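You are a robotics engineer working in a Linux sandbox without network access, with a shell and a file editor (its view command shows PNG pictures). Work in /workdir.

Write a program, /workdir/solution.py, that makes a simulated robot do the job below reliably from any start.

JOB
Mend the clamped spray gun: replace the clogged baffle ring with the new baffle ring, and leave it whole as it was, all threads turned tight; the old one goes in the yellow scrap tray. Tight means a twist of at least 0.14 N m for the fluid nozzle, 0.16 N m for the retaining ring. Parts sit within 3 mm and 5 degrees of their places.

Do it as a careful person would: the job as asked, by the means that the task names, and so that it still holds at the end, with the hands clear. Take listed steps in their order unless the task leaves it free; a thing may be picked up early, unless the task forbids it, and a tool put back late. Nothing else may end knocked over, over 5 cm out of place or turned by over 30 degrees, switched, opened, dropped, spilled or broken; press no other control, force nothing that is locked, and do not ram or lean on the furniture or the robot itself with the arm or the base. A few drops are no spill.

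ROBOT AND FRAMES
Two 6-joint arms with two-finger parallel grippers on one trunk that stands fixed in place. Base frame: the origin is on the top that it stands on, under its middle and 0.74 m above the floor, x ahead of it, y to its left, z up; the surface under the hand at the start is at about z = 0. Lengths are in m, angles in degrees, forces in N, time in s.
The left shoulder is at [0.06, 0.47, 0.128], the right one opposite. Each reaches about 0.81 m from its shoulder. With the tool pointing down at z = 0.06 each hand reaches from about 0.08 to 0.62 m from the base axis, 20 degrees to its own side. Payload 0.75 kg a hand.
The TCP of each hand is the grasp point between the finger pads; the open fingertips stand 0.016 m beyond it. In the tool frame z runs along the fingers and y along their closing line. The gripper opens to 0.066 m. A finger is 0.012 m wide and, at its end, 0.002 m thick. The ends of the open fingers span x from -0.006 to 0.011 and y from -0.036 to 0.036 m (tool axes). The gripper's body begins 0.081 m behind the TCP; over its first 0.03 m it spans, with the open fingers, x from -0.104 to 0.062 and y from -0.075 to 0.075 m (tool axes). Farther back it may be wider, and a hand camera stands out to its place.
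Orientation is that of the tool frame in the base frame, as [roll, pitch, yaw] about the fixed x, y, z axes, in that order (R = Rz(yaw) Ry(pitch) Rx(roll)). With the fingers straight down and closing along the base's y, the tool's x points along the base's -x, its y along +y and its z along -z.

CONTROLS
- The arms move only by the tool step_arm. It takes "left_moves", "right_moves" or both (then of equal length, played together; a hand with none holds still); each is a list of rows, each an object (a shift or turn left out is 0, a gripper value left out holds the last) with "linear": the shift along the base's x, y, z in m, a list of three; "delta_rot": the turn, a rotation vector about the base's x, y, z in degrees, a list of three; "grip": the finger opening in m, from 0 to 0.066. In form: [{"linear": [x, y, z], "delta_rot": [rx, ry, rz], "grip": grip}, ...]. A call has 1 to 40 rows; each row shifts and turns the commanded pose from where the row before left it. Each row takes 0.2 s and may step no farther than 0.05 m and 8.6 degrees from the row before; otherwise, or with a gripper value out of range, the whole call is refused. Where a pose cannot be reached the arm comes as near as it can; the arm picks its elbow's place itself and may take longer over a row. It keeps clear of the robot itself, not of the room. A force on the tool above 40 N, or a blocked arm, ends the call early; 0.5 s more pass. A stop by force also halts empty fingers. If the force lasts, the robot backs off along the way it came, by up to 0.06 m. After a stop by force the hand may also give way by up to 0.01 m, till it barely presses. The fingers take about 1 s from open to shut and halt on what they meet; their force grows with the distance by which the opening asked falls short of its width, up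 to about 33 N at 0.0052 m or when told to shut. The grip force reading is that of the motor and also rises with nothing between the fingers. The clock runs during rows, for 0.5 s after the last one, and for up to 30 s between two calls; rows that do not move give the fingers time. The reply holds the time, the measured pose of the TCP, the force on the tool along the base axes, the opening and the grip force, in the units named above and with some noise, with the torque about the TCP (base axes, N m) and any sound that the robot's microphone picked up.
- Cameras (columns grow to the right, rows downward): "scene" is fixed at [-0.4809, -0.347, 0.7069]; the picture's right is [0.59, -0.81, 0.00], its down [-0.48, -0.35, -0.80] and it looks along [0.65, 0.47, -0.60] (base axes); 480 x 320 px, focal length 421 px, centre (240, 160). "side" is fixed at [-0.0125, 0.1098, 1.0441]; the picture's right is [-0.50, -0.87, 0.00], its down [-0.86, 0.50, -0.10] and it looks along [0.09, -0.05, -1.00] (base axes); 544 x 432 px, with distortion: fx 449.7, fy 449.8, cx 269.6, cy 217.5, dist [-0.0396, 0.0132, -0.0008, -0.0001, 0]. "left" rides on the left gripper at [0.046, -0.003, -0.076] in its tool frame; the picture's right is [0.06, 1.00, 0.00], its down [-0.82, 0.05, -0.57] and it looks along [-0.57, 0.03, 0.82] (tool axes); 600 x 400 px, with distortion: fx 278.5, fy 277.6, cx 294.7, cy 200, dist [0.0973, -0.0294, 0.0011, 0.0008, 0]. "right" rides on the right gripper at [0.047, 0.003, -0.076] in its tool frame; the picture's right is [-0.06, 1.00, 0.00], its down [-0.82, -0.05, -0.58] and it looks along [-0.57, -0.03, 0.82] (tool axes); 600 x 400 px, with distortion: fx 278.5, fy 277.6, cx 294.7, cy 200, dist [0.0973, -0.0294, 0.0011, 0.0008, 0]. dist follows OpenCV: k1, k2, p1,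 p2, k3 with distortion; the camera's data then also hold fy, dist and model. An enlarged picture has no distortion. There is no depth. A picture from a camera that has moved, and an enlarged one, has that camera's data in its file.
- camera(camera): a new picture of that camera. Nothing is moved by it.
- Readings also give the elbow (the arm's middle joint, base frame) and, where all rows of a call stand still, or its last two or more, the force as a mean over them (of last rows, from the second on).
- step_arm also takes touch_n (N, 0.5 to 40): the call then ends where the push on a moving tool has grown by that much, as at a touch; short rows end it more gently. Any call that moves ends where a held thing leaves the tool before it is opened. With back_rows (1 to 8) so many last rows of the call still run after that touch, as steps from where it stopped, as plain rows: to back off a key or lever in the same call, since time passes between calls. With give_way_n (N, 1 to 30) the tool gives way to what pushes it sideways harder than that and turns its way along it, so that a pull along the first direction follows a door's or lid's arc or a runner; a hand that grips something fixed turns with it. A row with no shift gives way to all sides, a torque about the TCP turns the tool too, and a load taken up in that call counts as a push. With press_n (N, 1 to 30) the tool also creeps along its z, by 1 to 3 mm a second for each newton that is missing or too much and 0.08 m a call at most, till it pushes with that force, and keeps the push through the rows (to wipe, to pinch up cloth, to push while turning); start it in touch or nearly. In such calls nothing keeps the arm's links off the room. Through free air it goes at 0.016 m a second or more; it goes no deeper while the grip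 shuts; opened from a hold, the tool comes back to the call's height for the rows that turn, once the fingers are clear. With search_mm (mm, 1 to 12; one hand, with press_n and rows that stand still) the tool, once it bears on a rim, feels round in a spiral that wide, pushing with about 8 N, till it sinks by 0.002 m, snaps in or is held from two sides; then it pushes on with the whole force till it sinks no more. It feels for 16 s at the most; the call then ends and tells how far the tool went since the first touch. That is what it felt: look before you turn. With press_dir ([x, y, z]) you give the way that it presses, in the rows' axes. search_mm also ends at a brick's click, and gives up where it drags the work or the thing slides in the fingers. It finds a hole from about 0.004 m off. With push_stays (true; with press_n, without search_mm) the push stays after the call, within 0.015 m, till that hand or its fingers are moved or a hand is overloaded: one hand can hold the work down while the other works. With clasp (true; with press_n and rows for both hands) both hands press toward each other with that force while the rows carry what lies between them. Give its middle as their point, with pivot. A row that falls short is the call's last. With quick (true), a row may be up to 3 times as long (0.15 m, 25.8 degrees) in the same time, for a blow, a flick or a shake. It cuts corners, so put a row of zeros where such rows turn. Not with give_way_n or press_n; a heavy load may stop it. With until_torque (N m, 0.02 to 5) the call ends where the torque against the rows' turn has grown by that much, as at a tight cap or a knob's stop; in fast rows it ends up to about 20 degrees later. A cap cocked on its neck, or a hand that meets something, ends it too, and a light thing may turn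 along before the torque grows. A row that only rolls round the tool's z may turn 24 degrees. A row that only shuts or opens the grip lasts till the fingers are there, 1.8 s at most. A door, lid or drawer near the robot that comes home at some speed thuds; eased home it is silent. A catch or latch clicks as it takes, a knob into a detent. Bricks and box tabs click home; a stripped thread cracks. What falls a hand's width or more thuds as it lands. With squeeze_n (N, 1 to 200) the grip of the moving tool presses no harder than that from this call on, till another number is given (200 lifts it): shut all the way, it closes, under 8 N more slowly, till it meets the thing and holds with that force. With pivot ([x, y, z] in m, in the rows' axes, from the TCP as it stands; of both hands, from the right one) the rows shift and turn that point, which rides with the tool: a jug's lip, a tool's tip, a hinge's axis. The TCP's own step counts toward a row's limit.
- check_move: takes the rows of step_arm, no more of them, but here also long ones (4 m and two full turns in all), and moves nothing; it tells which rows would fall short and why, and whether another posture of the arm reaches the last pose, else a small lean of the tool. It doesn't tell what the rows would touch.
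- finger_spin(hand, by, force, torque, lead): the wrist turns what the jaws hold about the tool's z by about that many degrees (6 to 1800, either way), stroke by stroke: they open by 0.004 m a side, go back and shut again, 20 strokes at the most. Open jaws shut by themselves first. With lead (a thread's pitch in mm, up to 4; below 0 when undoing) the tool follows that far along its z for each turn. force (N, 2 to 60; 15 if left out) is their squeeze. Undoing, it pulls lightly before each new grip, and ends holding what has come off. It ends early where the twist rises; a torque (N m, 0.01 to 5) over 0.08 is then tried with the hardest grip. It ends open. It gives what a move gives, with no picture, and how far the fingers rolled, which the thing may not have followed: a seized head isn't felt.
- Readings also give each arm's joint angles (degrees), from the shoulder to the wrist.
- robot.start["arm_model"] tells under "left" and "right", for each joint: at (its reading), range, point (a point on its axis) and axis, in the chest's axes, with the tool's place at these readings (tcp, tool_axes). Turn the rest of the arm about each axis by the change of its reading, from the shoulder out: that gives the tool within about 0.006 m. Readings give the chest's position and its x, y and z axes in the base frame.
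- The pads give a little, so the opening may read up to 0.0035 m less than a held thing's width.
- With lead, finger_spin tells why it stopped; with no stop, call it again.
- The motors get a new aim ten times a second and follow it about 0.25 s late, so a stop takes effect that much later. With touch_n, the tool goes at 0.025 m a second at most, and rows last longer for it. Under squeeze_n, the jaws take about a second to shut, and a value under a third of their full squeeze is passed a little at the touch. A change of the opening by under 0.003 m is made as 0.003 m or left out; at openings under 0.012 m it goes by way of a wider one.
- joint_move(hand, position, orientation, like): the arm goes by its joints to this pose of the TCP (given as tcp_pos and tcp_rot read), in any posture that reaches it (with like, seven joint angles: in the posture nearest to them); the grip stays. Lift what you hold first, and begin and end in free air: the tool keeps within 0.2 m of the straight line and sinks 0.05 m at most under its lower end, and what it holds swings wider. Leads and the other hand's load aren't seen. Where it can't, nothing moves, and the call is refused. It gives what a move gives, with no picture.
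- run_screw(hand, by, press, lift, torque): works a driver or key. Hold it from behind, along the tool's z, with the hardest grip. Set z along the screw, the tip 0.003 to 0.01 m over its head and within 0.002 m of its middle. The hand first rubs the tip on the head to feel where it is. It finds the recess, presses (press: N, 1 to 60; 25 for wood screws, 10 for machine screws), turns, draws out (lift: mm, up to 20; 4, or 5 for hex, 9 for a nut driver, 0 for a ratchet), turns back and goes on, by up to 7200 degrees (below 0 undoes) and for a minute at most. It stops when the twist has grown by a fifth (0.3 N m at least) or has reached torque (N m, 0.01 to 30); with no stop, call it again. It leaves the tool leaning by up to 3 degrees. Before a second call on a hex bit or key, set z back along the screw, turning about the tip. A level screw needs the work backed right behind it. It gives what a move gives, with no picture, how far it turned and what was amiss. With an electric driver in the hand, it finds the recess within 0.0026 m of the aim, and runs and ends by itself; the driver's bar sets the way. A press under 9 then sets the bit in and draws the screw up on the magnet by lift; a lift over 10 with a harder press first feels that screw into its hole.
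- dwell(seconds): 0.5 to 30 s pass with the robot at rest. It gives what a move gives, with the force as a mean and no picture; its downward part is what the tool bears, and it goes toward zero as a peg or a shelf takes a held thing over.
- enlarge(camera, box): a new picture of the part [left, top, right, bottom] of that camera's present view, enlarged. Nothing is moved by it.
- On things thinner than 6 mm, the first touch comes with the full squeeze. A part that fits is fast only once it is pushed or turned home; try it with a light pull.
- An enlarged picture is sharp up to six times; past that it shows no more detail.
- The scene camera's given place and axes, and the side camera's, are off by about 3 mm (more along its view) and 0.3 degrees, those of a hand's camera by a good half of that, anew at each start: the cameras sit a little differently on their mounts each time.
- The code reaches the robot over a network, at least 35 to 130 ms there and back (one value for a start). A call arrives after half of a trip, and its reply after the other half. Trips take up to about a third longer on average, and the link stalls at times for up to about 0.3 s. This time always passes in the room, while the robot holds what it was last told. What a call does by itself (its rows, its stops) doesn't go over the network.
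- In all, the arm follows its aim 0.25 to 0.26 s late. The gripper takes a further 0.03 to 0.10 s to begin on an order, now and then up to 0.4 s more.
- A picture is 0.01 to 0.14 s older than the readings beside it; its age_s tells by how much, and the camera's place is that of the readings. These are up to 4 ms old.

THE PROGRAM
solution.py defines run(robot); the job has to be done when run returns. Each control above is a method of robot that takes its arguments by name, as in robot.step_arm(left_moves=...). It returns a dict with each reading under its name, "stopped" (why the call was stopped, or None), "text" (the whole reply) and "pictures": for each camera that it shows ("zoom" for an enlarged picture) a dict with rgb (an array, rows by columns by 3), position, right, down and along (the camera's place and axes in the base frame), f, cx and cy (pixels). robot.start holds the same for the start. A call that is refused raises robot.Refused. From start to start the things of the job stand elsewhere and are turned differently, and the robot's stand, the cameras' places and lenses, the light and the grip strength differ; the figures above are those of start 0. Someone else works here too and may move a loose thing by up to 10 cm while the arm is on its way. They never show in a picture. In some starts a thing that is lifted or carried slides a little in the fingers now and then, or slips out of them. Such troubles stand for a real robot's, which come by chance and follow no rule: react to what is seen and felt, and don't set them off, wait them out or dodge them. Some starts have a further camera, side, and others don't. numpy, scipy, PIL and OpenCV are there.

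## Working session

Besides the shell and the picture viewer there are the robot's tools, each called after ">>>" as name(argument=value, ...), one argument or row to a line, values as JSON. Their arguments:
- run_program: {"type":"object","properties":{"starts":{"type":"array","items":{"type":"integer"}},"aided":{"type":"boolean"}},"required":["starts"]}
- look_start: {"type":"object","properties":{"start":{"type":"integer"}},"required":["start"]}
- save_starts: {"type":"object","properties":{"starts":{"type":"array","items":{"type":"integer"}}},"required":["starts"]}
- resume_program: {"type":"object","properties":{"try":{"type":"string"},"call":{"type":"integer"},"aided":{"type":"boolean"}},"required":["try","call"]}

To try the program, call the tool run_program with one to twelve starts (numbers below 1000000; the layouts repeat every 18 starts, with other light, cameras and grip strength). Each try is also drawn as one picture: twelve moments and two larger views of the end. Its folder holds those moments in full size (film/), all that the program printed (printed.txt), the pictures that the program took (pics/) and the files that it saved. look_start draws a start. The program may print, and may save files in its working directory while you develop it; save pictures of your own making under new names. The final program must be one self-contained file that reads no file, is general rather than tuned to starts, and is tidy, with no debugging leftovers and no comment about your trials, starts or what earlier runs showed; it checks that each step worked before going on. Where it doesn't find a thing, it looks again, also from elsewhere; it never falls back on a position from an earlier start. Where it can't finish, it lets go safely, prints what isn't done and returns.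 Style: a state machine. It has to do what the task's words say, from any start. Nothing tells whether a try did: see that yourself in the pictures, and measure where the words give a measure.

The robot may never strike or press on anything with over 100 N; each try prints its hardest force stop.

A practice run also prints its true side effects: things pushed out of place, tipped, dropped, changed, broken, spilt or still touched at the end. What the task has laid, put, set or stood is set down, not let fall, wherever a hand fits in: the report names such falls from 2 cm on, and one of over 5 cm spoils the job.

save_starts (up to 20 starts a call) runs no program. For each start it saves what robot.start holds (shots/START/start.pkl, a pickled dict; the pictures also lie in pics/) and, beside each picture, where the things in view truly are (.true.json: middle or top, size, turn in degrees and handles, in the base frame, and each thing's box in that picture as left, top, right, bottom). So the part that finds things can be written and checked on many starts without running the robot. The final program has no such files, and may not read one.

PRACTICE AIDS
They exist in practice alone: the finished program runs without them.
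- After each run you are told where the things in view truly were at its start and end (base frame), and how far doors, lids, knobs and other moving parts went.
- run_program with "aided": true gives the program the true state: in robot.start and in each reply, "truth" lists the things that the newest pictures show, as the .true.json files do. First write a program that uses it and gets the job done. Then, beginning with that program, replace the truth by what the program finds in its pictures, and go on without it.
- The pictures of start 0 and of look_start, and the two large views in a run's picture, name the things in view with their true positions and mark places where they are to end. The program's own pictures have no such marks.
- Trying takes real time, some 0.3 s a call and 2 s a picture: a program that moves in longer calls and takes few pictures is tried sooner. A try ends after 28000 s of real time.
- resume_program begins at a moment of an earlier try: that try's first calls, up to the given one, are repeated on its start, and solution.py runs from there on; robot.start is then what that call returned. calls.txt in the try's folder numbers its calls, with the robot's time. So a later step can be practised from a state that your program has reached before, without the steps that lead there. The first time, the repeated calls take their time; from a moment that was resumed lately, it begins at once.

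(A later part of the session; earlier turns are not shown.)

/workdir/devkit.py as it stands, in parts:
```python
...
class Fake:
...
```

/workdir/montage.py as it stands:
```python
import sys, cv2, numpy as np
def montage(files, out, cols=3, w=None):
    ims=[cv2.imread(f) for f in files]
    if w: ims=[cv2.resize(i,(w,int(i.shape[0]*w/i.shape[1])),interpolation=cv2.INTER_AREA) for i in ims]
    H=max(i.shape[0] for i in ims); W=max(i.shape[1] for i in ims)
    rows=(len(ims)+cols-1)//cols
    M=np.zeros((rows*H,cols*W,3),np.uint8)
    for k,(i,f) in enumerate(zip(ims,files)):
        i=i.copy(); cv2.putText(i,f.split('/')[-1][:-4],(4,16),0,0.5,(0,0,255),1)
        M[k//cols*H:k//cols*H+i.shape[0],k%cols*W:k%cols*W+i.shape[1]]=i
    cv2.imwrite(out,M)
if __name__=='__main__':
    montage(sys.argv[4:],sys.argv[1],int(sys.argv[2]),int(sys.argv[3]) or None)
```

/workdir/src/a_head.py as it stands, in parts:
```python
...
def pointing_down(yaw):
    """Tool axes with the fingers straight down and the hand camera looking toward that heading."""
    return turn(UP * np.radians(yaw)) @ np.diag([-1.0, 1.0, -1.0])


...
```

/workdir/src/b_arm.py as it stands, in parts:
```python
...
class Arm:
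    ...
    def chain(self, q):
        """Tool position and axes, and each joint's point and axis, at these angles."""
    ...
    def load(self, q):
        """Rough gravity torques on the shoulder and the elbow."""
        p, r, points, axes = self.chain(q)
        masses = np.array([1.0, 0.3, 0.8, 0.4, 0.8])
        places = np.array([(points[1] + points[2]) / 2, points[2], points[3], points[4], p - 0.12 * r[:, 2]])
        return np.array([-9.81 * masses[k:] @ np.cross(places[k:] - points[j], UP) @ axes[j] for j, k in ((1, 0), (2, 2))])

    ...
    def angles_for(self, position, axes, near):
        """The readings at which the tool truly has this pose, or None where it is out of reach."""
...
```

```bash
cd /workdir; cut -c1-250 runs/014_start16/notes.txt | sed 's/aim6 [-0-9.]* //'; tail -1 runs/014_start16/calls.txt
```

```text
sync t 467.4 call 2 p [130.64  -9.37 192.17] tilt [-0.1  -0.71] yaw 0.1 F [0.3, -2.6, 2.2] Tz 0.0 open 0.0659 0.0 None []
   sight gun head foot [129.34  -9.32 119.64] tilt [-0.31  0.05] yaw 0.0 sup 0.86 in tool [ 1.17  0.94 72.53]
   sight new baffle ring foot [122.35 255.84  12.44] tilt [0.15 0.02] yaw 25.6 sup 0.94 in tool [  3.54   9.33 171.89]
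held t 483.0 q6 52.10 lag 0.39 Tz -0.02 Fz 0.0 p [122.69 255.3   32.05] open 0.0308 [(-20.0, [0.123, 0.255, 0.017], 0)] ['hardest press of base, trunk or arm so far: 38 N', 'stops so far: 1']
   sight new baffle ring foot [129.42  -7.98 144.89] tilt [ 0.45 -0.24] yaw 1.2 sup 0.85 in tool [ 0.45 -0.04 19.91]
near t 492.6 q6 80.86 lag -0.22 Tz 0.01 Fz -0.9 p [129.84  -9.16 157.03] open 0.0308 [(1.0, [0.129, -0.01, 0.142], 0)] ['hardest press of base, trunk or arm so far: 38 N', 'stops so far: 2']
down 134.0 foot [129.27  -9.41 132.16] t 493.8 q6 80.62 lag -0.20 Tz -0.02 Fz 0.0 p [129.7   -9.27 152.07] open 0.0308 [(1.0, [0.129, -0.01, 0.137], 0)] ['hardest press of base, trunk or arm so far: 38 N', 'stops so far: 2']
down 131.0 foot [128.75  -9.72 130.68] t 494.8 q6 80.62 lag 0.11 Tz 0.0 Fz -1.9 p [129.23  -9.6  150.58] open 0.0308 [(1.0, [0.129, -0.01, 0.136], 0)] ['hardest press of base, trunk or arm so far: 38 N', 'stops so far: 2']
down 129.0 foot [129.06  -9.22 130.12] t 495.7 q6 80.60 lag 0.12 Tz -0.02 Fz 12.2 p [129.52  -9.13 150.02] open 0.0308 [(1.0, [0.129, -0.01, 0.135], 0)] ['hardest press of base, trunk or arm so far: 38 N', 'stops so far: 2']
left t 499.6 q6 80.66 lag 0.12 Tz 0.0 Fz -3.2 p [129.61  -9.12 175.34] open 0.0457 [(1.0, [0.129, -0.01, 0.135], 0)] ['hardest press of base, trunk or arm so far: 38 N', 'stops so far: 2']
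   sight new baffle ring foot [128.89  -9.35 130.77] tilt [0.77 0.49] yaw 0.8 sup 0.92 in tool [ 0.84 -0.21 44.57]
FITTED t 499.6 call 27 p [129.61  -9.12 175.34] tilt [ 0.16 -0.04] yaw -0.1 F [0.5, 2.9, -3.2] Tz 0.0 open 0.0457 0.0 None ['hardest press of base, trunk or arm so far: 38 N', 'stops so far: 2']
   sight fluid nozzle foot [110.98 162.88  12.71] tilt [-0.13 -0.03] yaw 0.0 sup 0.94 in tool [ 0.88  0.13 70.63]
held t 509.9 q6 79.71 lag 0.04 Tz -0.01 Fz -0.4 p [110.68 162.91  45.53] open 0.0189 [(28.0, [0.111, 0.162, 0.031], 0)] ['hardest press of base, trunk or arm so far: 38 N', 'stops so far: 2']
   sight fluid nozzle foot [129.82  -8.25 153.38] tilt [-0.47  0.28] yaw -0.0 sup 0.84 in tool [-0.63 -0.01 33.22]
near t 523.8 q6 160.82 lag -0.04 Tz 0.0 Fz -2.7 p [129.07  -9.94 176.93] open 0.0189 [(108.0, [0.129, -0.01, 0.162], 0)] ['hardest press of base, trunk or arm so far: 38 N', 'stops so far: 2']
down 137.0 foot [129.42  -9.1  134.86] t 525.4 q6 160.83 lag -0.25 Tz 0.01 Fz 1.3 p [129.24  -9.73 168.08] open 0.0189 [(108.0, [0.129, -0.01, 0.153], 0)] ['hardest press of base, trunk or arm so far: 38 N', 'stops so far: 2']
down 133.0 foot [129.49  -9.24 131.23] t 526.4 q6 160.81 lag -0.23 Tz 0.02 Fz -1.0 p [129.31  -9.82 164.45] open 0.0189 [(108.0, [0.129, -0.01, 0.149], 0)] ['hardest press of base, trunk or arm so far: 38 N', 'stops so far: 2']
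down 130.0 foot [129.59  -9.74 129.18] t 527.3 q6 160.82 lag -0.24 Tz 0.0 Fz 1.4 p [129.38 -10.26 162.4 ] open 0.0189 [(108.0, [0.129, -0.01, 0.147], 0)] ['hardest press of base, trunk or arm so far: 38 N', 'stops so far: 2']
down 128.0 foot [129.3   -9.25 127.07] t 528.3 q6 160.78 lag -0.20 Tz -0.03 Fz 9.8 p [129.18  -9.86 160.29] open 0.0189 [(109.0, [0.129, -0.01, 0.145], 0)] ['hardest press of base, trunk or arm so far: 38 N', 'stops so far: 2']
down 126.5 foot [129.3   -9.25 127.49] t 529.2 q6 160.78 lag -0.20 Tz -0.02 Fz 9.7 p [129.18  -9.83 160.71] open 0.0189 [(109.0, [0.129, -0.01, 0.145], 0)] ['hardest press of base, trunk or arm so far: 38 N', 'stops so far: 2']
NOZZLE IN t 529.2 call 51 p [129.18  -9.83 160.71] tilt [ 0.01 -0.06] yaw 80.0 F [1.0, -3.8, 9.7] Tz -0.02 open 0.0189 32.9 None ['hardest press of base, trunk or arm so far: 38 N', 'stops so far: 2']
turned foot [129.54  -9.18 127.08] t 530.6 q6 121.08 lag -0.50 Tz 0.01 Fz 9.1 p [129.12  -9.49 160.3 ] open 0.0189 [(69.0, [0.129, -0.01, 0.145], 0)] ['hardest press of base, trunk or arm so far: 38 N', 'stops so far: 2']
turned foot [129.64  -9.24 127.13] t 532.0 q6 81.18 lag -0.60 Tz 0.01 Fz -2.6 p [129.09  -9.26 160.35] open 0.0189 [(29.0, [0.129, -0.01, 0.145], 0)] ['hardest press of base, trunk or arm so far: 38 N', 'stops so far: 2']
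turned foot [129.42  -8.93 126.66] t 533.3 q6 41.33 lag -0.74 Tz 0.05 Fz 5.7 p [129.05  -8.64 159.88] open 0.0189 [(-10.0, [0.129, -0.01, 0.145], 0)] ['hardest press of base, trunk or arm so far: 38 N', 'stops so far: 2']
turned foot [129.38  -9.04 126.56] t 534.7 q6 1.32 lag -0.74 Tz 0.02 Fz 4.8 p [129.35  -8.57 159.78] open 0.0189 [(-50.0, [0.129, -0.01, 0.145], 0)] ['hardest press of base, trunk or arm so far: 38 N', 'stops so far: 2']
turned foot [129.54  -9.05 126.51] t 536.0 q6 -38.81 lag -0.60 Tz 0.07 Fz 5.4 p [129.84  -8.68 159.73] open 0.0189 [(-90.0, [0.129, -0.01, 0.145], 0)] ['hardest press of base, trunk or arm so far: 38 N', 'stops so far: 2']
turned foot [129.25  -9.3  126.47] t 537.4 q6 -78.60 lag -0.82 Tz 0.0 Fz 5.1 p [129.74  -9.19 159.69] open 0.0189 [(-130.0, [0.129, -0.01, 0.145], 0)] ['hardest press of base, trunk or arm so far: 38 N', 'stops so far: 2']
turned foot [129.29  -9.08 126.41] t 538.8 q6 -118.82 lag -0.60 Tz 0.02 Fz 5.4 p [129.79  -9.37 159.63] open 0.0189 [(-170.0, [0.129, -0.01, 0.145], 0)] ['hardest press of base, trunk or arm so far: 38 N', 'stops so far: 2']
turned foot [129.21  -8.85 126.1 ] t 540.1 q6 -158.83 lag -0.59 Tz 0.03 Fz 9.4 p [129.48  -9.43 159.32] open 0.0189 [(150.0, [0.129, -0.01, 0.145], 0)] ['hardest press of base, trunk or arm so far: 38 N', 'stops so far: 2']
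   sight fluid nozzle foot [129.18  -9.2  126.94] tilt [0.08 0.09] yaw -0.0 sup 0.85 in tool [-1.63  0.51 35.13]
held t 554.9 q6 160.82 lag -0.04 Tz 0.02 Fz -0.5 p [129.29  -9.61 160.76] open 0.0187 [(150.0, [0.129, -0.01, 0.145], 0)] ['hardest press of base, trunk or arm so far: 38 N', 'stops so far: 2']
turned foot [129.53  -8.98 126.89] t 556.4 q6 121.12 lag -0.34 Tz 0.05 Fz -0.3 p [129.27  -9.44 160.71] open 0.0187 [(110.0, [0.129, -0.01, 0.144], 0)] ['hardest press of base, trunk or arm so far: 38 N', 'stops so far: 2']
turned foot [129.55  -9.17 126.84] t 557.7 q6 81.33 lag -0.55 Tz 0.05 Fz -0.6 p [129.04  -9.4  160.66] open 0.0187 [(71.0, [0.129, -0.01, 0.144], 0)] ['hardest press of base, trunk or arm so far: 38 N', 'stops so far: 2']
turned foot [129.77  -8.95 126.7 ] t 559.1 q6 41.40 lag -0.62 Tz 0.01 Fz -5.5 p [129.2   -8.91 160.51] open 0.0187 [(31.0, [0.129, -0.01, 0.144], 0)] ['hardest press of base, trunk or arm so far: 38 N', 'stops so far: 2']
turned foot [129.65  -9.35 126.22] t 560.4 q6 1.58 lag -0.80 Tz 0.04 Fz -5.3 p [129.27  -8.99 160.04] open 0.0187 [(-9.0, [0.129, -0.01, 0.144], 0)] ['hardest press of base, trunk or arm so far: 38 N', 'stops so far: 2']
turned foot [129.51  -9.47 126.43] t 561.8 q6 -38.51 lag -0.71 Tz 0.03 Fz -5.1 p [129.44  -8.99 160.25] open 0.0187 [(-49.0, [0.129, -0.01, 0.144], 0)] ['hardest press of base, trunk or arm so far: 38 N', 'stops so far: 2']
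turned foot [129.38  -9.55 126.22] t 563.1 q6 -78.81 lag -0.41 Tz 0.03 Fz -4.5 p [129.64  -9.2  160.04] open 0.0187 [(-89.0, [0.129, -0.01, 0.144], 0)] ['hardest press of base, trunk or arm so far: 38 N', 'stops so far: 2']
turned foot [129.2   -9.49 126.17] t 564.5 q6 -118.35 lag -0.87 Tz 0.03 Fz -4.8 p [129.64  -9.43 159.99] open 0.0187 [(-129.0, [0.129, -0.01, 0.144], 0)] ['hardest press of base, trunk or arm so far: 38 N', 'stops so far: 2']
turned foot [129.41  -8.91 125.87] t 566.0 q6 -158.63 lag -0.59 Tz 0.0 Fz -0.1 p [129.75  -9.27 159.69] open 0.0187 [(-169.0, [0.129, -0.01, 0.144], 0)] ['hardest press of base, trunk or arm so far: 38 N', 'stops so far: 2']
   sight fluid nozzle foot [129.5   -9.12 125.99] tilt [-0.07  0.03] yaw 0.0 sup 0.80 in tool [-0.85  0.16 35.44]
held t 574.3 q6 161.28 lag -0.06 Tz -0.02 Fz -0.4 p [129.59  -8.61 158.93] open 0.0189 [(-169.0, [0.129, -0.01, 0.144], 0)] ['hardest press of base, trunk or arm so far: 38 N', 'stops so far: 2']
turned foot [129.4   -9.   125.95] t 575.7 q6 122.09 lag -0.87 Tz 0.07 Fz -0.5 p [129.77  -8.84 158.88] open 0.0189 [(152.0, [0.129, -0.01, 0.144], 0)] ['hardest press of base, trunk or arm so far: 38 N', 'stops so far: 2']
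turned foot [129.21  -9.11 125.63] t 577.0 q6 81.76 lag -0.54 Tz 0.04 Fz -7.8 p [129.67  -9.41 158.57] open 0.0189 [(112.0, [0.129, -0.01, 0.143], 0)] ['hardest press of base, trunk or arm so far: 38 N', 'stops so far: 2']
turned foot [129.26  -8.98 125.89] t 578.4 q6 41.91 lag -0.69 Tz 0.02 Fz -6.0 p [129.45  -9.65 158.83] open 0.0189 [(72.0, [0.129, -0.01, 0.143], 0)] ['hardest press of base, trunk or arm so far: 38 N', 'stops so far: 2']
turned foot [129.34  -8.79 125.42] t 579.8 q6 1.64 lag -0.43 Tz -0.01 Fz -5.2 p [129.13  -9.62 158.35] open 0.0189 [(32.0, [0.129, -0.01, 0.143], 0)] ['hardest press of base, trunk or arm so far: 38 N', 'stops so far: 2']
turned foot [130.12  -8.98 125.64] t 581.1 q6 -38.24 lag -0.55 Tz 0.0 Fz -7.6 p [129.4   -9.58 158.57] open 0.0189 [(-8.0, [0.129, -0.01, 0.143], 0)] ['hardest press of base, trunk or arm so far: 38 N', 'stops so far: 2']
turned foot [130.17  -9.09 125.59] t 582.5 q6 -77.93 lag -0.85 Tz 0.02 Fz 0.5 p [129.27  -9.28 158.52] open 0.0189 [(-48.0, [0.129, -0.01, 0.143], 0)] ['hardest press of base, trunk or arm so far: 38 N', 'stops so far: 2']
turned foot [129.99  -9.38 125.54] t 583.9 q6 -117.93 lag -0.85 Tz 0.04 Fz 0.2 p [129.25  -9.13 158.47] open 0.0189 [(-88.0, [0.129, -0.01, 0.143], 0)] ['hardest press of base, trunk or arm so far: 38 N', 'stops so far: 2']
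turned foot [129.6   -9.4  125.32] t 585.2 q6 -158.14 lag -0.64 Tz 0.0 Fz -0.3 p [129.28  -8.95 158.26] open 0.0189 [(-128.0, [0.129, -0.01, 0.143], 0)] ['hardest press of base, trunk or arm so far: 38 N', 'stops so far: 2']
   sight fluid nozzle foot [129.29  -9.19 125.08] tilt [-0.01  0.05] yaw 0.0 sup 0.83 in tool [-0.22  0.04 33.74]
held t 592.7 q6 161.81 lag -0.37 Tz -0.05 Fz 3.2 p [129.28  -9.79 159.24] open 0.0185 [(-128.0, [0.129, -0.01, 0.143], 0)] ['hardest press of base, trunk or arm so far: 38 N', 'stops so far: 2']
turned foot [129.51  -8.88 124.77] t 594.1 q6 122.38 lag -0.94 Tz 0.04 Fz -0.4 p [129.11  -9.51 158.93] open 0.0189 [(-168.0, [0.129, -0.01, 0.143], 0)] ['hardest press of base, trunk or arm so far: 38 N', 'stops so far: 2']
turned foot [129.71  -8.81 124.77] t 595.4 q6 82.39 lag -0.95 Tz 0.06 Fz -0.2 p [129.02  -9.22 158.93] open 0.0189 [(152.0, [0.129, -0.01, 0.143], 0)] ['hardest press of base, trunk or arm so far: 38 N', 'stops so far: 2']
turned foot [129.59  -8.83 124.82] t 596.8 q6 42.48 lag -1.04 Tz 0.03 Fz -0.5 p [128.88  -8.88 158.98] open 0.0189 [(112.0, [0.129, -0.01, 0.142], 0)] ['hardest press of base, trunk or arm so far: 38 N', 'stops so far: 2']
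tight t 597.6 q6 36.48 lag -1.04 Tz 0.18 Fz 0.4 p [128.88  -8.89 158.98] open 0.0189 [(106.0, [0.129, -0.01, 0.142], 0)] ['hardest press of base, trunk or arm so far: 38 N', 'stops so far: 2']
tight t 598.3 q6 30.86 lag -1.42 Tz 0.22 Fz 0.2 p [128.85  -8.72 158.98] open 0.0189 [(101.0, [0.129, -0.01, 0.142], 0)] ['hardest press of base, trunk or arm so far: 38 N', 'stops so far: 2']
tight t 599.1 q6 25.37 lag -1.93 Tz 0.33 Fz 0.3 p [129.07  -8.65 158.98] open 0.0189 [(95.0, [0.129, -0.01, 0.142], 0)] ['hardest press of base, trunk or arm so far: 38 N', 'stops so far: 2']
tight t 599.8 q6 19.27 lag -1.83 Tz 0.23 Fz 0.3 p [129.07  -8.61 159.03] open 0.0187 [(95.0, [0.129, -0.01, 0.142], 0)] ['hardest press of base, trunk or arm so far: 38 N', 'stops so far: 2']
tight t 600.6 q6 12.64 lag -1.20 Tz 0.16 Fz -2.8 p [129.11  -8.63 159.34] open 0.0187 [(95.0, [0.129, -0.01, 0.142], 0)] ['hardest press of base, trunk or arm so far: 38 N', 'stops so far: 2']
tight t 601.4 q6 6.89 lag -1.45 Tz 0.28 Fz -0.5 p [129.04  -8.35 159.29] open 0.0189 [(95.0, [0.129, -0.01, 0.142], 0)] ['hardest press of base, trunk or arm so far: 38 N', 'stops so far: 2']
left t 604.8 q6 6.71 lag -0.24 Tz 0.0 Fz -2.9 p [129.01  -8.04 193.23] open 0.0338 [(94.0, [0.129, -0.01, 0.142], 0)] ['hardest press of base, trunk or arm so far: 38 N', 'stops so far: 2']
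   sight fluid nozzle foot [129.01  -9.31 124.83] tilt [0.04 0.09] yaw 0.0 sup 0.76 in tool [-1.89 -0.84 68.38]
NOZZLE TIGHT t 604.8 call 115 p [129.01  -8.04 193.23] tilt [0.25 0.65] yaw -74.2 F [-1.7, 8.2, -2.9] Tz 0.0 open 0.0338 0.0 None ['hardest press of base, trunk or arm so far: 38 N', 'stops so far: 2']
   sight air cap foot [ 79.67 214.04  11.49] tilt [-0.09 -0.02] yaw 90.0 sup 0.79 in tool [ 0.56  1.22 60.13]
held t 619.4 q6 -5.54 lag -0.25 Tz 0.0 Fz -1.4 p [ 79.88 213.53  33.43] open 0.0268 [(-90.0, [0.08, 0.213, 0.028], 0)] ['hardest press of base, trunk or arm so far: 38 N', 'stops so far: 2']
   sight air cap foot [130.59  -6.89 174.55] tilt [-0.24 -0.4 ] yaw 89.9 sup 0.71 in tool [ 0.59 -0.42 21.6 ]
near t 639.7 q6 -9.43 lag -0.24 Tz 0.0 Fz 1.1 p [129.84  -9.27 184.19] open 0.0268 [(-90.0, [0.129, -0.009, 0.178], 1)] ['hardest press of base, trunk or arm so far: 38 N', 'stops so far: 2']
down 153.0 foot [129.05  -9.6  154.71] t 641.5 q6 -9.20 lag -0.16 Tz -0.04 Fz 1.3 p [129.46 -10.17 176.31] open 0.0268 [(-90.0, [0.129, -0.011, 0.17], 0)] ['hardest press of base, trunk or arm so far: 38 N', 'stops so far: 2']
down 147.0 foot [128.87  -8.92 145.15] t 643.0 q6 -9.21 lag -0.45 Tz 0.01 Fz 2.2 p [129.3   -9.56 166.74] open 0.0268 [(-90.0, [0.129, -0.01, 0.16], 1)] ['hardest press of base, trunk or arm so far: 38 N', 'stops so far: 2']
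down 143.0 foot [129.44  -9.22 144.59] t 644.2 q6 -9.21 lag -0.45 Tz 0.02 Fz 1.4 p [129.85  -9.82 166.18] open 0.0268 [(-90.0, [0.129, -0.01, 0.16], 1)] ['hardest press of base, trunk or arm so far: 38 N', 'stops so far: 2']
down 140.0 foot [128.89  -9.29 140.34] t 645.6 q6 -9.22 lag -0.44 Tz -0.06 Fz 6.9 p [129.39  -9.86 161.93] open 0.0268 [(-90.0, [0.129, -0.01, 0.156], 0)] ['hardest press of base, trunk or arm so far: 38 N', 'stops so far: 2']
down 138.5 foot [128.9   -9.22 139.92] t 646.5 q6 -9.30 lag -0.36 Tz 0.03 Fz 8.6 p [129.38  -9.76 161.52] open 0.0268 [(-90.0, [0.129, -0.01, 0.156], 0)] ['hardest press of base, trunk or arm so far: 38 N', 'stops so far: 2']
left t 650.2 q6 -9.26 lag -0.06 Tz 0.0 Fz -3.9 p [129.4   -9.07 196.1 ] open 0.0439 [(-90.0, [0.129, -0.01, 0.156], 0)] ['hardest press of base, trunk or arm so far: 38 N', 'stops so far: 2']
   sight air cap foot [128.94  -9.1  139.9 ] tilt [-0.07  0.11] yaw 89.8 sup 0.82 in tool [ 0.22 -0.6  56.2 ]
CAPPED t 650.2 call 150 p [129.4   -9.07 196.1 ] tilt [ 0.15 -0.26] yaw -90.0 F [-1.2, 6.3, -3.9] Tz 0.0 open 0.0439 0.0 None ['hardest press of base, trunk or arm so far: 38 N', 'stops so far: 2']
   sight retaining ring foot [ 44.94 165.01  11.2 ] tilt [-0.17  0.07] yaw 0.0 sup 0.92 in tool [-1.86  0.88 55.72]
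held t 664.4 q6 91.28 lag 0.00 Tz 0.05 Fz -0.3 p [ 45.37 165.1   30.54] open 0.0414 [(27.0, [0.045, 0.165, 0.024], 0)] ['hardest press of base, trunk or arm so far: 38 N', 'stops so far: 2']
   sight retaining ring foot [130.56  -8.62 183.18] tilt [-0.09 -0.35] yaw 0.0 sup 0.82 in tool [ 0.64  0.02 19.44]
near t 677.1 q6 160.59 lag -0.50 Tz -0.03 Fz -0.2 p [129.28  -8.71 192.67] open 0.0414 [(107.0, [0.129, -0.011, 0.186], 0)] ['hardest press of base, trunk or arm so far: 38 N', 'stops so far: 2']
down 160.0 foot [128.61  -8.62 159.28] t 679.2 q6 160.73 lag -0.36 Tz 0.02 Fz 1.6 p [128.76  -8.08 178.72] open 0.0414 [(107.0, [0.128, -0.009, 0.172], 0)] ['hardest press of base, trunk or arm so far: 38 N', 'stops so far: 2']
down 145.0 foot [129.37  -8.58 144.09] t 681.6 q6 160.76 lag -0.39 Tz 0.0 Fz 0.9 p [129.51  -8.02 163.53] open 0.0414 [(107.0, [0.129, -0.01, 0.157], 0)] ['hardest press of base, trunk or arm so far: 38 N', 'stops so far: 2']
down 140.0 foot [129.26  -8.22 139.34] t 682.9 q6 160.52 lag -0.38 Tz 0.0 Fz 1.8 p [129.4   -7.68 158.78] open 0.0414 [(107.0, [0.129, -0.009, 0.152], 0)] ['hardest press of base, trunk or arm so far: 38 N', 'stops so far: 2']
down 135.0 foot [128.74  -8.26 132.48] t 684.3 q6 160.51 lag -0.15 Tz -0.01 Fz 1.9 p [128.89  -7.7  151.92] open 0.0414 [(107.0, [0.128, -0.009, 0.146], 0)] ['hardest press of base, trunk or arm so far: 38 N', 'stops so far: 2']
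down 131.0 foot [129.41  -8.49 127.78] t 685.3 q6 160.49 lag -0.12 Tz 0.03 Fz 6.6 p [129.55  -7.88 147.22] open 0.0414 [(107.0, [0.129, -0.01, 0.141], 0)] ['hardest press of base, trunk or arm so far: 38 N', 'stops so far: 2']
down 129.0 foot [129.43  -8.53 127.82] t 686.2 q6 160.50 lag -0.13 Tz 0.02 Fz -4.6 p [129.57  -8.04 147.26] open 0.0414 [(107.0, [0.129, -0.01, 0.141], 0)] ['hardest press of base, trunk or arm so far: 38 N', 'stops so far: 2']
down 127.0 foot [129.44  -8.68 128.2 ] t 687.2 q6 160.49 lag -0.12 Tz -0.01 Fz 5.9 p [129.57  -8.04 147.64] open 0.0414 [(107.0, [0.129, -0.01, 0.141], 0)] ['hardest press of base, trunk or arm so far: 38 N', 'stops so far: 2']
RING ON t 687.2 call 176 p [129.57  -8.04 147.64] tilt [ 0.01 -0.06] yaw 79.8 F [1.7, -7.6, 5.9] Tz -0.01 open 0.0414 33.1 None ['hardest press of base, trunk or arm so far: 38 N', 'stops so far: 2']
turned foot [129.94  -8.72 127.53] t 688.5 q6 121.32 lag -0.95 Tz 0.02 Fz -1.4 p [130.4   -8.2  146.97] open 0.0414 [(68.0, [0.129, -0.01, 0.141], 0)] ['hardest press of base, trunk or arm so far: 38 N', 'stops so far: 2']
turned foot [130.    -9.12 127.48] t 689.9 q6 81.22 lag -0.85 Tz 0.04 Fz -0.9 p [130.59  -8.93 146.92] open 0.0414 [(28.0, [0.129, -0.01, 0.141], 0)] ['hardest press of base, trunk or arm so far: 38 N', 'stops so far: 2']
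turned foot [130.01  -9.51 127.43] t 691.3 q6 41.14 lag -0.77 Tz 0.03 Fz -9.3 p [130.48  -9.66 146.87] open 0.0414 [(-12.0, [0.129, -0.01, 0.14], 0)] ['hardest press of base, trunk or arm so far: 38 N', 'stops so far: 2']
turned foot [129.39  -9.6  127.26] t 692.6 q6 1.31 lag -0.94 Tz 0.07 Fz -8.7 p [129.51  -9.98 146.71] open 0.0414 [(-53.0, [0.129, -0.01, 0.14], 0)] ['hardest press of base, trunk or arm so far: 38 N', 'stops so far: 2']
turned foot [129.11  -9.38 127.21] t 694.0 q6 -38.48 lag -1.15 Tz 0.07 Fz -0.3 p [128.86  -9.7  146.65] open 0.0414 [(-93.0, [0.129, -0.01, 0.14], 0)] ['hardest press of base, trunk or arm so far: 38 N', 'stops so far: 2']
tight t 694.8 q6 -44.86 lag -0.77 Tz 0.04 Fz -11.3 p [128.81  -9.67 146.91] open 0.0414 [(-99.0, [0.129, -0.01, 0.14], 0)] ['hardest press of base, trunk or arm so far: 38 N', 'stops so far: 2']
tight t 695.5 q6 -50.69 lag -0.94 Tz 0.03 Fz -1.9 p [128.51  -9.74 146.75] open 0.0414 [(-105.0, [0.129, -0.01, 0.14], 0)] ['hardest press of base, trunk or arm so far: 38 N', 'stops so far: 2']
tight t 696.3 q6 -56.71 lag -0.92 Tz 0.06 Fz -1.3 p [128.67  -9.66 146.76] open 0.0414 [(-111.0, [0.129, -0.01, 0.14], 0)] ['hardest press of base, trunk or arm so far: 38 N', 'stops so far: 2']
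tight t 697.0 q6 -62.72 lag -0.92 Tz 0.03 Fz 0.1 p [128.61  -9.61 146.71] open 0.0414 [(-117.0, [0.129, -0.01, 0.14], 0)] ['hardest press of base, trunk or arm so far: 38 N', 'stops so far: 2']
tight t 697.8 q6 -68.70 lag -0.93 Tz 0.06 Fz -0.3 p [128.61  -9.61 146.71] open 0.0414 [(-123.0, [0.129, -0.01, 0.14], 0)] ['hardest press of base, trunk or arm so far: 38 N', 'stops so far: 2']
tight t 698.8 q6 -74.61 lag -1.02 Tz 0.03 Fz 2.1 p [128.52  -9.36 146.44] open 0.0414 [(-129.0, [0.129, -0.01, 0.14], 0)] ['hardest press of base, trunk or arm so far: 38 N', 'stops so far: 2']
left t 703.3 q6 -74.68 lag -0.76 Tz 0.01 Fz -3.3 p [129.14  -8.47 191.91] open 0.0563 [(-129.0, [0.129, -0.01, 0.14], 0)] ['hardest press of base, trunk or arm so far: 38 N', 'stops so far: 2']
   sight retaining ring foot [128.69  -8.98 127.31] tilt [0.55 0.16] yaw -0.0 sup 0.64 in tool [-0.32 -0.31 64.61]
       new baffle ring [0.129, -0.01, 0.135] 0.0 0 [0.13, 0.14]
       air cap [0.129, -0.01, 0.156] -91.0 0 [0.14, 0.171]
       fluid nozzle [0.129, -0.01, 0.142] 94.0 0 [0.125, 0.16]
       retaining ring [0.129, -0.01, 0.14] -129.0 0 [0.128, 0.152]
       clogged baffle ring [0.035, -0.238, 0.009] -90.0 0 [0.004, 0.014]
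END t 703.3 call 191 p [129.14  -8.47 191.91] tilt [-0.03 -0.59] yaw -155.4 F [0.1, 3.2, -3.3] Tz 0.01 open 0.0563 0.1 None ['hardest press of base, trunk or arm so far: 38 N', 'stops so far: 2']
552 703.3 s enlarge
```

```bash
cd /workdir; cat > t6.py <<'EOF'
from xp import *
d=pickle.load(open('state16.pkl','rb'))
A=Arm(Fake(d['start']),'left'); print(A.points*1000, A.axes, np.degrees(A.limits), np.degrees(A.q_home))
print('rows z, cols distance; elbow backward of shoulder (mm)')
ds=[0.10,0.12,0.14,0.16,0.18,0.2,0.22,0.25,0.28,0.32,0.36]
print('     ',ds)
for z in (0.03,0.05,0.07,0.1,0.13,0.16,0.19,0.22,0.26,0.3):
    row=[]
    for dd in ds:
        q=A.angles_for(np.array([0.06,0.47-dd,z]),pointing_down(0),np.radians([90,0,60,0,100,90]))
        row.append('  -- ' if q is None else '%5.0f'%((A.chain(q)[2][2][1]-0.47)*1000))
    print(z,*row)
q=A.angles_for(np.array([0.1225,0.2556,0.19]),pointing_down(-20),np.radians([90,0,60,0,100,90])); print(A.chain(q)[2]*1000,np.degrees(q))
import json
for i in range(18):
    T={}
    for c in ('scene','left','right','side'):
        try: T.update({t['name']:t for t in json.load(open(f'shots/{i}/pics/000_{c}.true.json'))['things']})
        except FileNotFoundError: pass
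    s=pickle.load(open(f'shots/{i}/start.pkl','rb'))
    print(i,'nose',T['air cap']['centre'][:2],'new',T['new baffle ring']['centre'],T['new baffle ring']['tilt'],'board',T['gun parts board']['centre'][:2],T['gun parts board']['yaw'],'tray',T['yellow scrap tray']['centre'][:2],'leaf',T['spray gun leaflet']['centre'][:2],T['spray gun leaflet']['yaw'],'L',s['left_tcp_pos'],s['left_elbow'][1])
EOF
python3 t6.py
```

```text
[[ 60.  470.   80.1]
 [ 60.  470.  128.1]
 [152.  307.1 370.1]
 [236.8 156.9 471.3]
 [279.2  81.8 521.9]
 [278.5  83.  417.1]] [[ 0.    0.   -1.  ]
 [ 0.87  0.49  0.  ]
 [ 0.87  0.49  0.  ]
 [-0.42  0.75 -0.51]
 [ 0.87  0.49 -0.  ]
 [ 0.01 -0.01  1.  ]] [[-175.  175.]
 [-104.   70.]
 [   2.  178.]
 [-175.  175.]
 [-105.  126.]
 [-175.  175.]] [ 60.54  26.47  33.15   0.01 121.17  60.42]
rows z, cols distance; elbow backward of shoulder (mm)
      [0.1, 0.12, 0.14, 0.16, 0.18, 0.2, 0.22, 0.25, 0.28, 0.32, 0.36]
0.03   151   120    92    66    42    20    -0   -29   -56   -89  -120
0.05   169   139   112    86    61    39    17   -13   -41   -76  -109
0.07   181   154   127   102    77    54    32     1   -28   -65   -99
0.1   193   168   143   119    95    72    50    19   -12   -50   -86
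0.13   198   176   153   130   108    86    64    32     1   -38   -75
0.16   200   180   158   137   115    94    73    41    11   -29   -68
0.19   199   180   160   140   119    99    78    47    17   -23   -62
0.22   195   177   158   139   120   100    80    50    20   -20   -60
0.26   186   170   152   134   116    97    78    48    19   -21   -62
0.3   175   159   142   125   108    89    71    42    13   -28   -69
[[ 60.   470.    80.1 ]
 [ 60.   470.   128.1 ]
 [ 39.1  541.61 424.75]
 [ 94.69 350.92 401.46]
 [122.48 255.58 389.82]
 [122.41 255.56 285.01]] [ 73.74 -25.35 122.06   0.04  83.32  53.69]
0 nose [0.179, 0.04] new [0.111, 0.226, 0.017] 0 board [0.143, 0.277] -84.0 tray [0.135, -0.203] leaf [0.397, 0.097] -104.0 L [0.2913, 0.2014, 0.3231] 0.415
1 nose [0.129, 0.04] new [0.067, 0.294, 0.017] 0 board [0.013, 0.269] -96.0 tray [0.093, -0.238] leaf [0.345, 0.099] -88.0 L [0.3012, 0.2911, 0.3237] 0.461
2 nose [0.179, 0.04] new [0.108, 0.241, 0.017] 0 board [0.142, 0.274] -87.0 tray [0.107, -0.217] leaf [0.36, 0.091] -91.0 L [0.2926, 0.2004, 0.3231] 0.413
3 nose [0.129, 0.04] new [0.15, 0.189, 0.017] 0 board [0.083, 0.248] -76.0 tray [0.158, -0.226] leaf [0.333, 0.081] -94.0 L [0.307, 0.1775, 0.3228] 0.39
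4 nose [0.179, 0.04] new [0.226, 0.227, 0.017] 0 board [0.141, 0.236] -81.0 tray [0.159, -0.217] leaf [0.394, 0.08] -87.0 L [0.2551, 0.1385, 0.3231] 0.3782Traceback (most recent call last):
  File "/workdir/t6.py", line 21, in <module>
    print(i,'nose',T['air cap']['centre'][:2],'new',T['new baffle ring']['centre'],T['new baffle ring']['tilt'],'board',T['gun parts board']['centre'][:2],T['gun parts board']['yaw'],'tray',T['yellow scrap tray']['centre'][:2],'leaf',T['spray gun leaflet']['centre'][:2],T['spray gun leaflet']['yaw'],'L',s['left_tcp_pos'],s['left_elbow'][1])
                                                                                                                                                                                              ~^^^^^^^^^^^^^^^^^^^^^
KeyError: 'yellow scrap tray'
```

View /workdir/runs/014_start16/film.png

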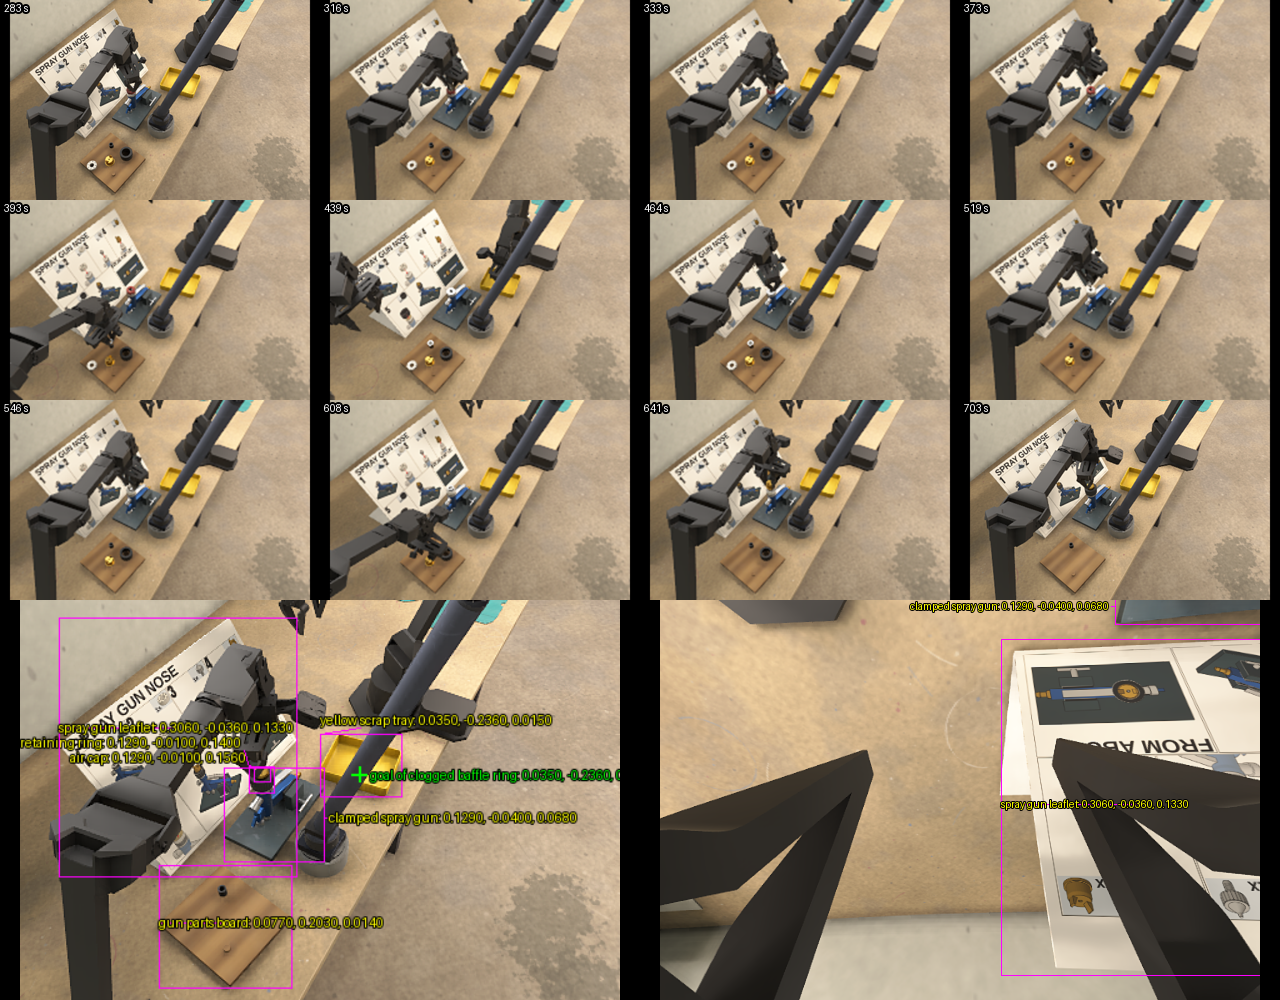

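```bash
cd /workdir; cat > t7.py <<'EOF'
from xp import *
import json
for i in range(18):
    T={}
    for c in ('scene','left','right','side'):
        try: T.update({t['name']:t for t in json.load(open(f'shots/{i}/pics/000_{c}.true.json'))['things']})
        except FileNotFoundError: pass
    s=pickle.load(open(f'shots/{i}/start.pkl','rb'))
    g=lambda n,k: T.get(n,{}).get(k)
    print(i,'nose',g('air cap','centre'),'new',g('new baffle ring','centre'),g('new baffle ring','tilt'),'board',g('gun parts board','centre'),g('gun parts board','yaw'),'tray',g('yellow scrap tray','centre'),'leaf',g('spray gun leaflet','centre'),g('spray gun leaflet','yaw'),'L',s['left_tcp_pos'],s['left_elbow'][1],'R',s['right_tcp_pos'])
EOF
python3 t7.py; ls runs/009_start16/pics | head -40 | tr '\n' ' '
```

```text
0 nose [0.179, 0.04, 0.155] new [0.111, 0.226, 0.017] 0 board [0.143, 0.277, 0.014] -84.0 tray [0.135, -0.203, 0.015] leaf [0.397, 0.097, 0.133] -104.0 L [0.2913, 0.2014, 0.3231] 0.415 R [0.2794, -0.0778, 0.3221]
1 nose [0.129, 0.04, 0.155] new [0.067, 0.294, 0.017] 0 board [0.013, 0.269, 0.014] -96.0 tray [0.093, -0.238, 0.015] leaf [0.345, 0.099, 0.133] -88.0 L [0.3012, 0.2911, 0.3237] 0.461 R [0.3008, -0.4705, 0.3261]
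2 nose [0.179, 0.04, 0.155] new [0.108, 0.241, 0.017] 0 board [0.142, 0.274, 0.014] -87.0 tray [0.107, -0.217, 0.015] leaf [0.36, 0.091, 0.133] -91.0 L [0.2926, 0.2004, 0.3231] 0.413 R [0.2775, -0.0857, 0.3227]
3 nose [0.129, 0.04, 0.155] new [0.15, 0.189, 0.017] 0 board [0.083, 0.248, 0.014] -76.0 tray [0.158, -0.226, 0.015] leaf [0.333, 0.081, 0.133] -94.0 L [0.307, 0.1775, 0.3228] 0.39 R [0.2855, -0.0661, 0.3217]
4 nose [0.179, 0.04, 0.155] new [0.226, 0.227, 0.017] 0 board [0.141, 0.236, 0.014] -81.0 tray [0.159, -0.217, 0.015] leaf [0.394, 0.08, 0.133] -87.0 L [0.2551, 0.1385, 0.3231] 0.3782 R [0.2791, -0.0795, 0.3217]
5 nose [0.179, 0.04, 0.155] new [0.09, 0.278, 0.017] 0 board [0.159, 0.23, 0.014] -100.0 tray None leaf [0.396, -0.013, 0.133] -95.0 L [0.2865, 0.2086, 0.3235] 0.422 R [0.3006, -0.4704, 0.3257]
6 nose [0.179, 0.04, 0.155] new [0.066, 0.175, 0.017] 0 board [0.096, 0.266, 0.014] -63.0 tray [0.144, -0.185, 0.015] leaf [0.365, 0.009, 0.133] -89.0 L [0.284, 0.2113, 0.3237] 0.425 R [0.2758, -0.0909, 0.3219]
7 nose [0.179, 0.04, 0.155] new [0.065, 0.324, 0.017] 0 board [0.102, 0.257, 0.014] -92.0 tray [0.115, -0.244, 0.015] leaf [0.364, -0.014, 0.133] -87.0 L [0.2824, 0.2137, 0.323] 0.427 R [0.3005, -0.47, 0.326]
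8 nose [0.129, 0.04, 0.155] new [0.005, 0.24, 0.005] 0 board [0.107, 0.247, 0.014] -89.0 tray None leaf [0.334, -0.008, 0.133] -98.0 L [0.2933, 0.1999, 0.346] 0.405 R [0.3004, -0.4698, 0.3263]
9 nose [0.129, -0.01, 0.155] new [0.054, 0.267, 0.017] 0 board [0.126, 0.241, 0.014] -88.0 tray [0.018, -0.258, 0.015] leaf [0.334, -0.066, 0.133] -88.0 L [0.3004, 0.4701, 0.3259] 0.4701 R [0.3084, -0.1756, 0.3229]
10 nose [0.179, 0.04, 0.155] new [0.159, 0.204, 0.017] 0 board [0.167, 0.253, 0.014] -89.0 tray None leaf [0.401, 0.049, 0.133] -87.0 L [0.2573, 0.135, 0.3228] 0.3731 R [0.3004, -0.4703, 0.3267]
11 nose [0.129, -0.01, 0.155] new [0.064, 0.293, 0.012] 31 board [0.081, 0.202, 0.014] -56.0 tray [0.058, -0.261, 0.015] leaf [0.338, 0.007, 0.133] -81.0 L [0.2706, 0.105, 0.3225] 0.3379 R [0.2687, -0.111, 0.3224]
12 nose [0.179, 0.04, 0.155] new [0.084, 0.194, 0.017] 0 board [0.104, 0.245, 0.014] -119.0 tray [0.106, -0.204, 0.015] leaf [0.396, 0.062, 0.133] -98.0 L [0.3086, 0.1751, 0.3228] 0.387 R [0.2785, -0.0823, 0.3224]
13 nose [0.129, 0.04, 0.155] new [0.017, 0.227, 0.014] 38 board [0.107, 0.211, 0.014] -96.0 tray None leaf [0.346, 0.035, 0.133] -94.0 L [0.3054, 0.2864, 0.3236] 0.4571 R [0.3005, -0.4702, 0.3258]
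14 nose [0.179, 0.04, 0.155] new [0.159, 0.184, 0.017] 0 board [0.129, 0.24, 0.014] -74.0 tray [0.14, -0.238, 0.015] leaf [0.353, 0.052, 0.133] -91.0 L [0.2644, 0.1195, 0.3226] 0.356 R [0.3003, -0.47, 0.3264]
15 nose [0.179, 0.04, 0.155] new [0.08, 0.283, 0.014] 41 board [0.163, 0.24, 0.014] -102.0 tray None leaf [0.394, 0.061, 0.133] -96.0 L [0.2859, 0.2096, 0.3227] 0.4228 R [0.3002, -0.4698, 0.3265]
16 nose [0.129, -0.01, 0.155] new [0.123, 0.255, 0.017] 0 board [0.077, 0.203, 0.014] -99.0 tray [0.035, -0.237, 0.015] leaf [0.306, -0.036, 0.133] -93.0 L [0.2778, 0.0844, 0.3223] 0.307 R [0.2623, -0.1243, 0.3221]
17 nose [0.129, 0.04, 0.155] new [0.021, 0.295, 0.017] 0 board [0.094, 0.245, 0.014] -94.0 tray None leaf [0.318, 0.016, 0.133] -90.0 L [0.2923, 0.2996, 0.3593] 0.4599 R [0.3003, -0.4698, 0.3261]
000_left.json 000_left.png 000_right.json 000_right.png 000_scene.json 000_scene.png 000_side.json 000_side.png 003_left.json 003_left.png 006_left.json 006_left.png 008_left.json 008_left.png 010_left.json 010_left.png 013_left.json 013_left.png 015_left.json 015_left.png 017_left.json 017_left.png 020_left.json 020_left.png 022_left.json 022_left.png 025_left.json 025_left.png 027_left.json 027_left.png 029_left.json 029_left.png 032_left.json 032_left.png 034_left.json 034_left.png 036_right.json 036_right.png 039_right.json 039_right.png 
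```

```bash
cd /workdir/runs/009_start16/pics; python3 /workdir/montage.py /workdir/view/a.png 4 480 $(ls *_left.png *_right.png | sort | head -24)
```

```text
(no output)
```

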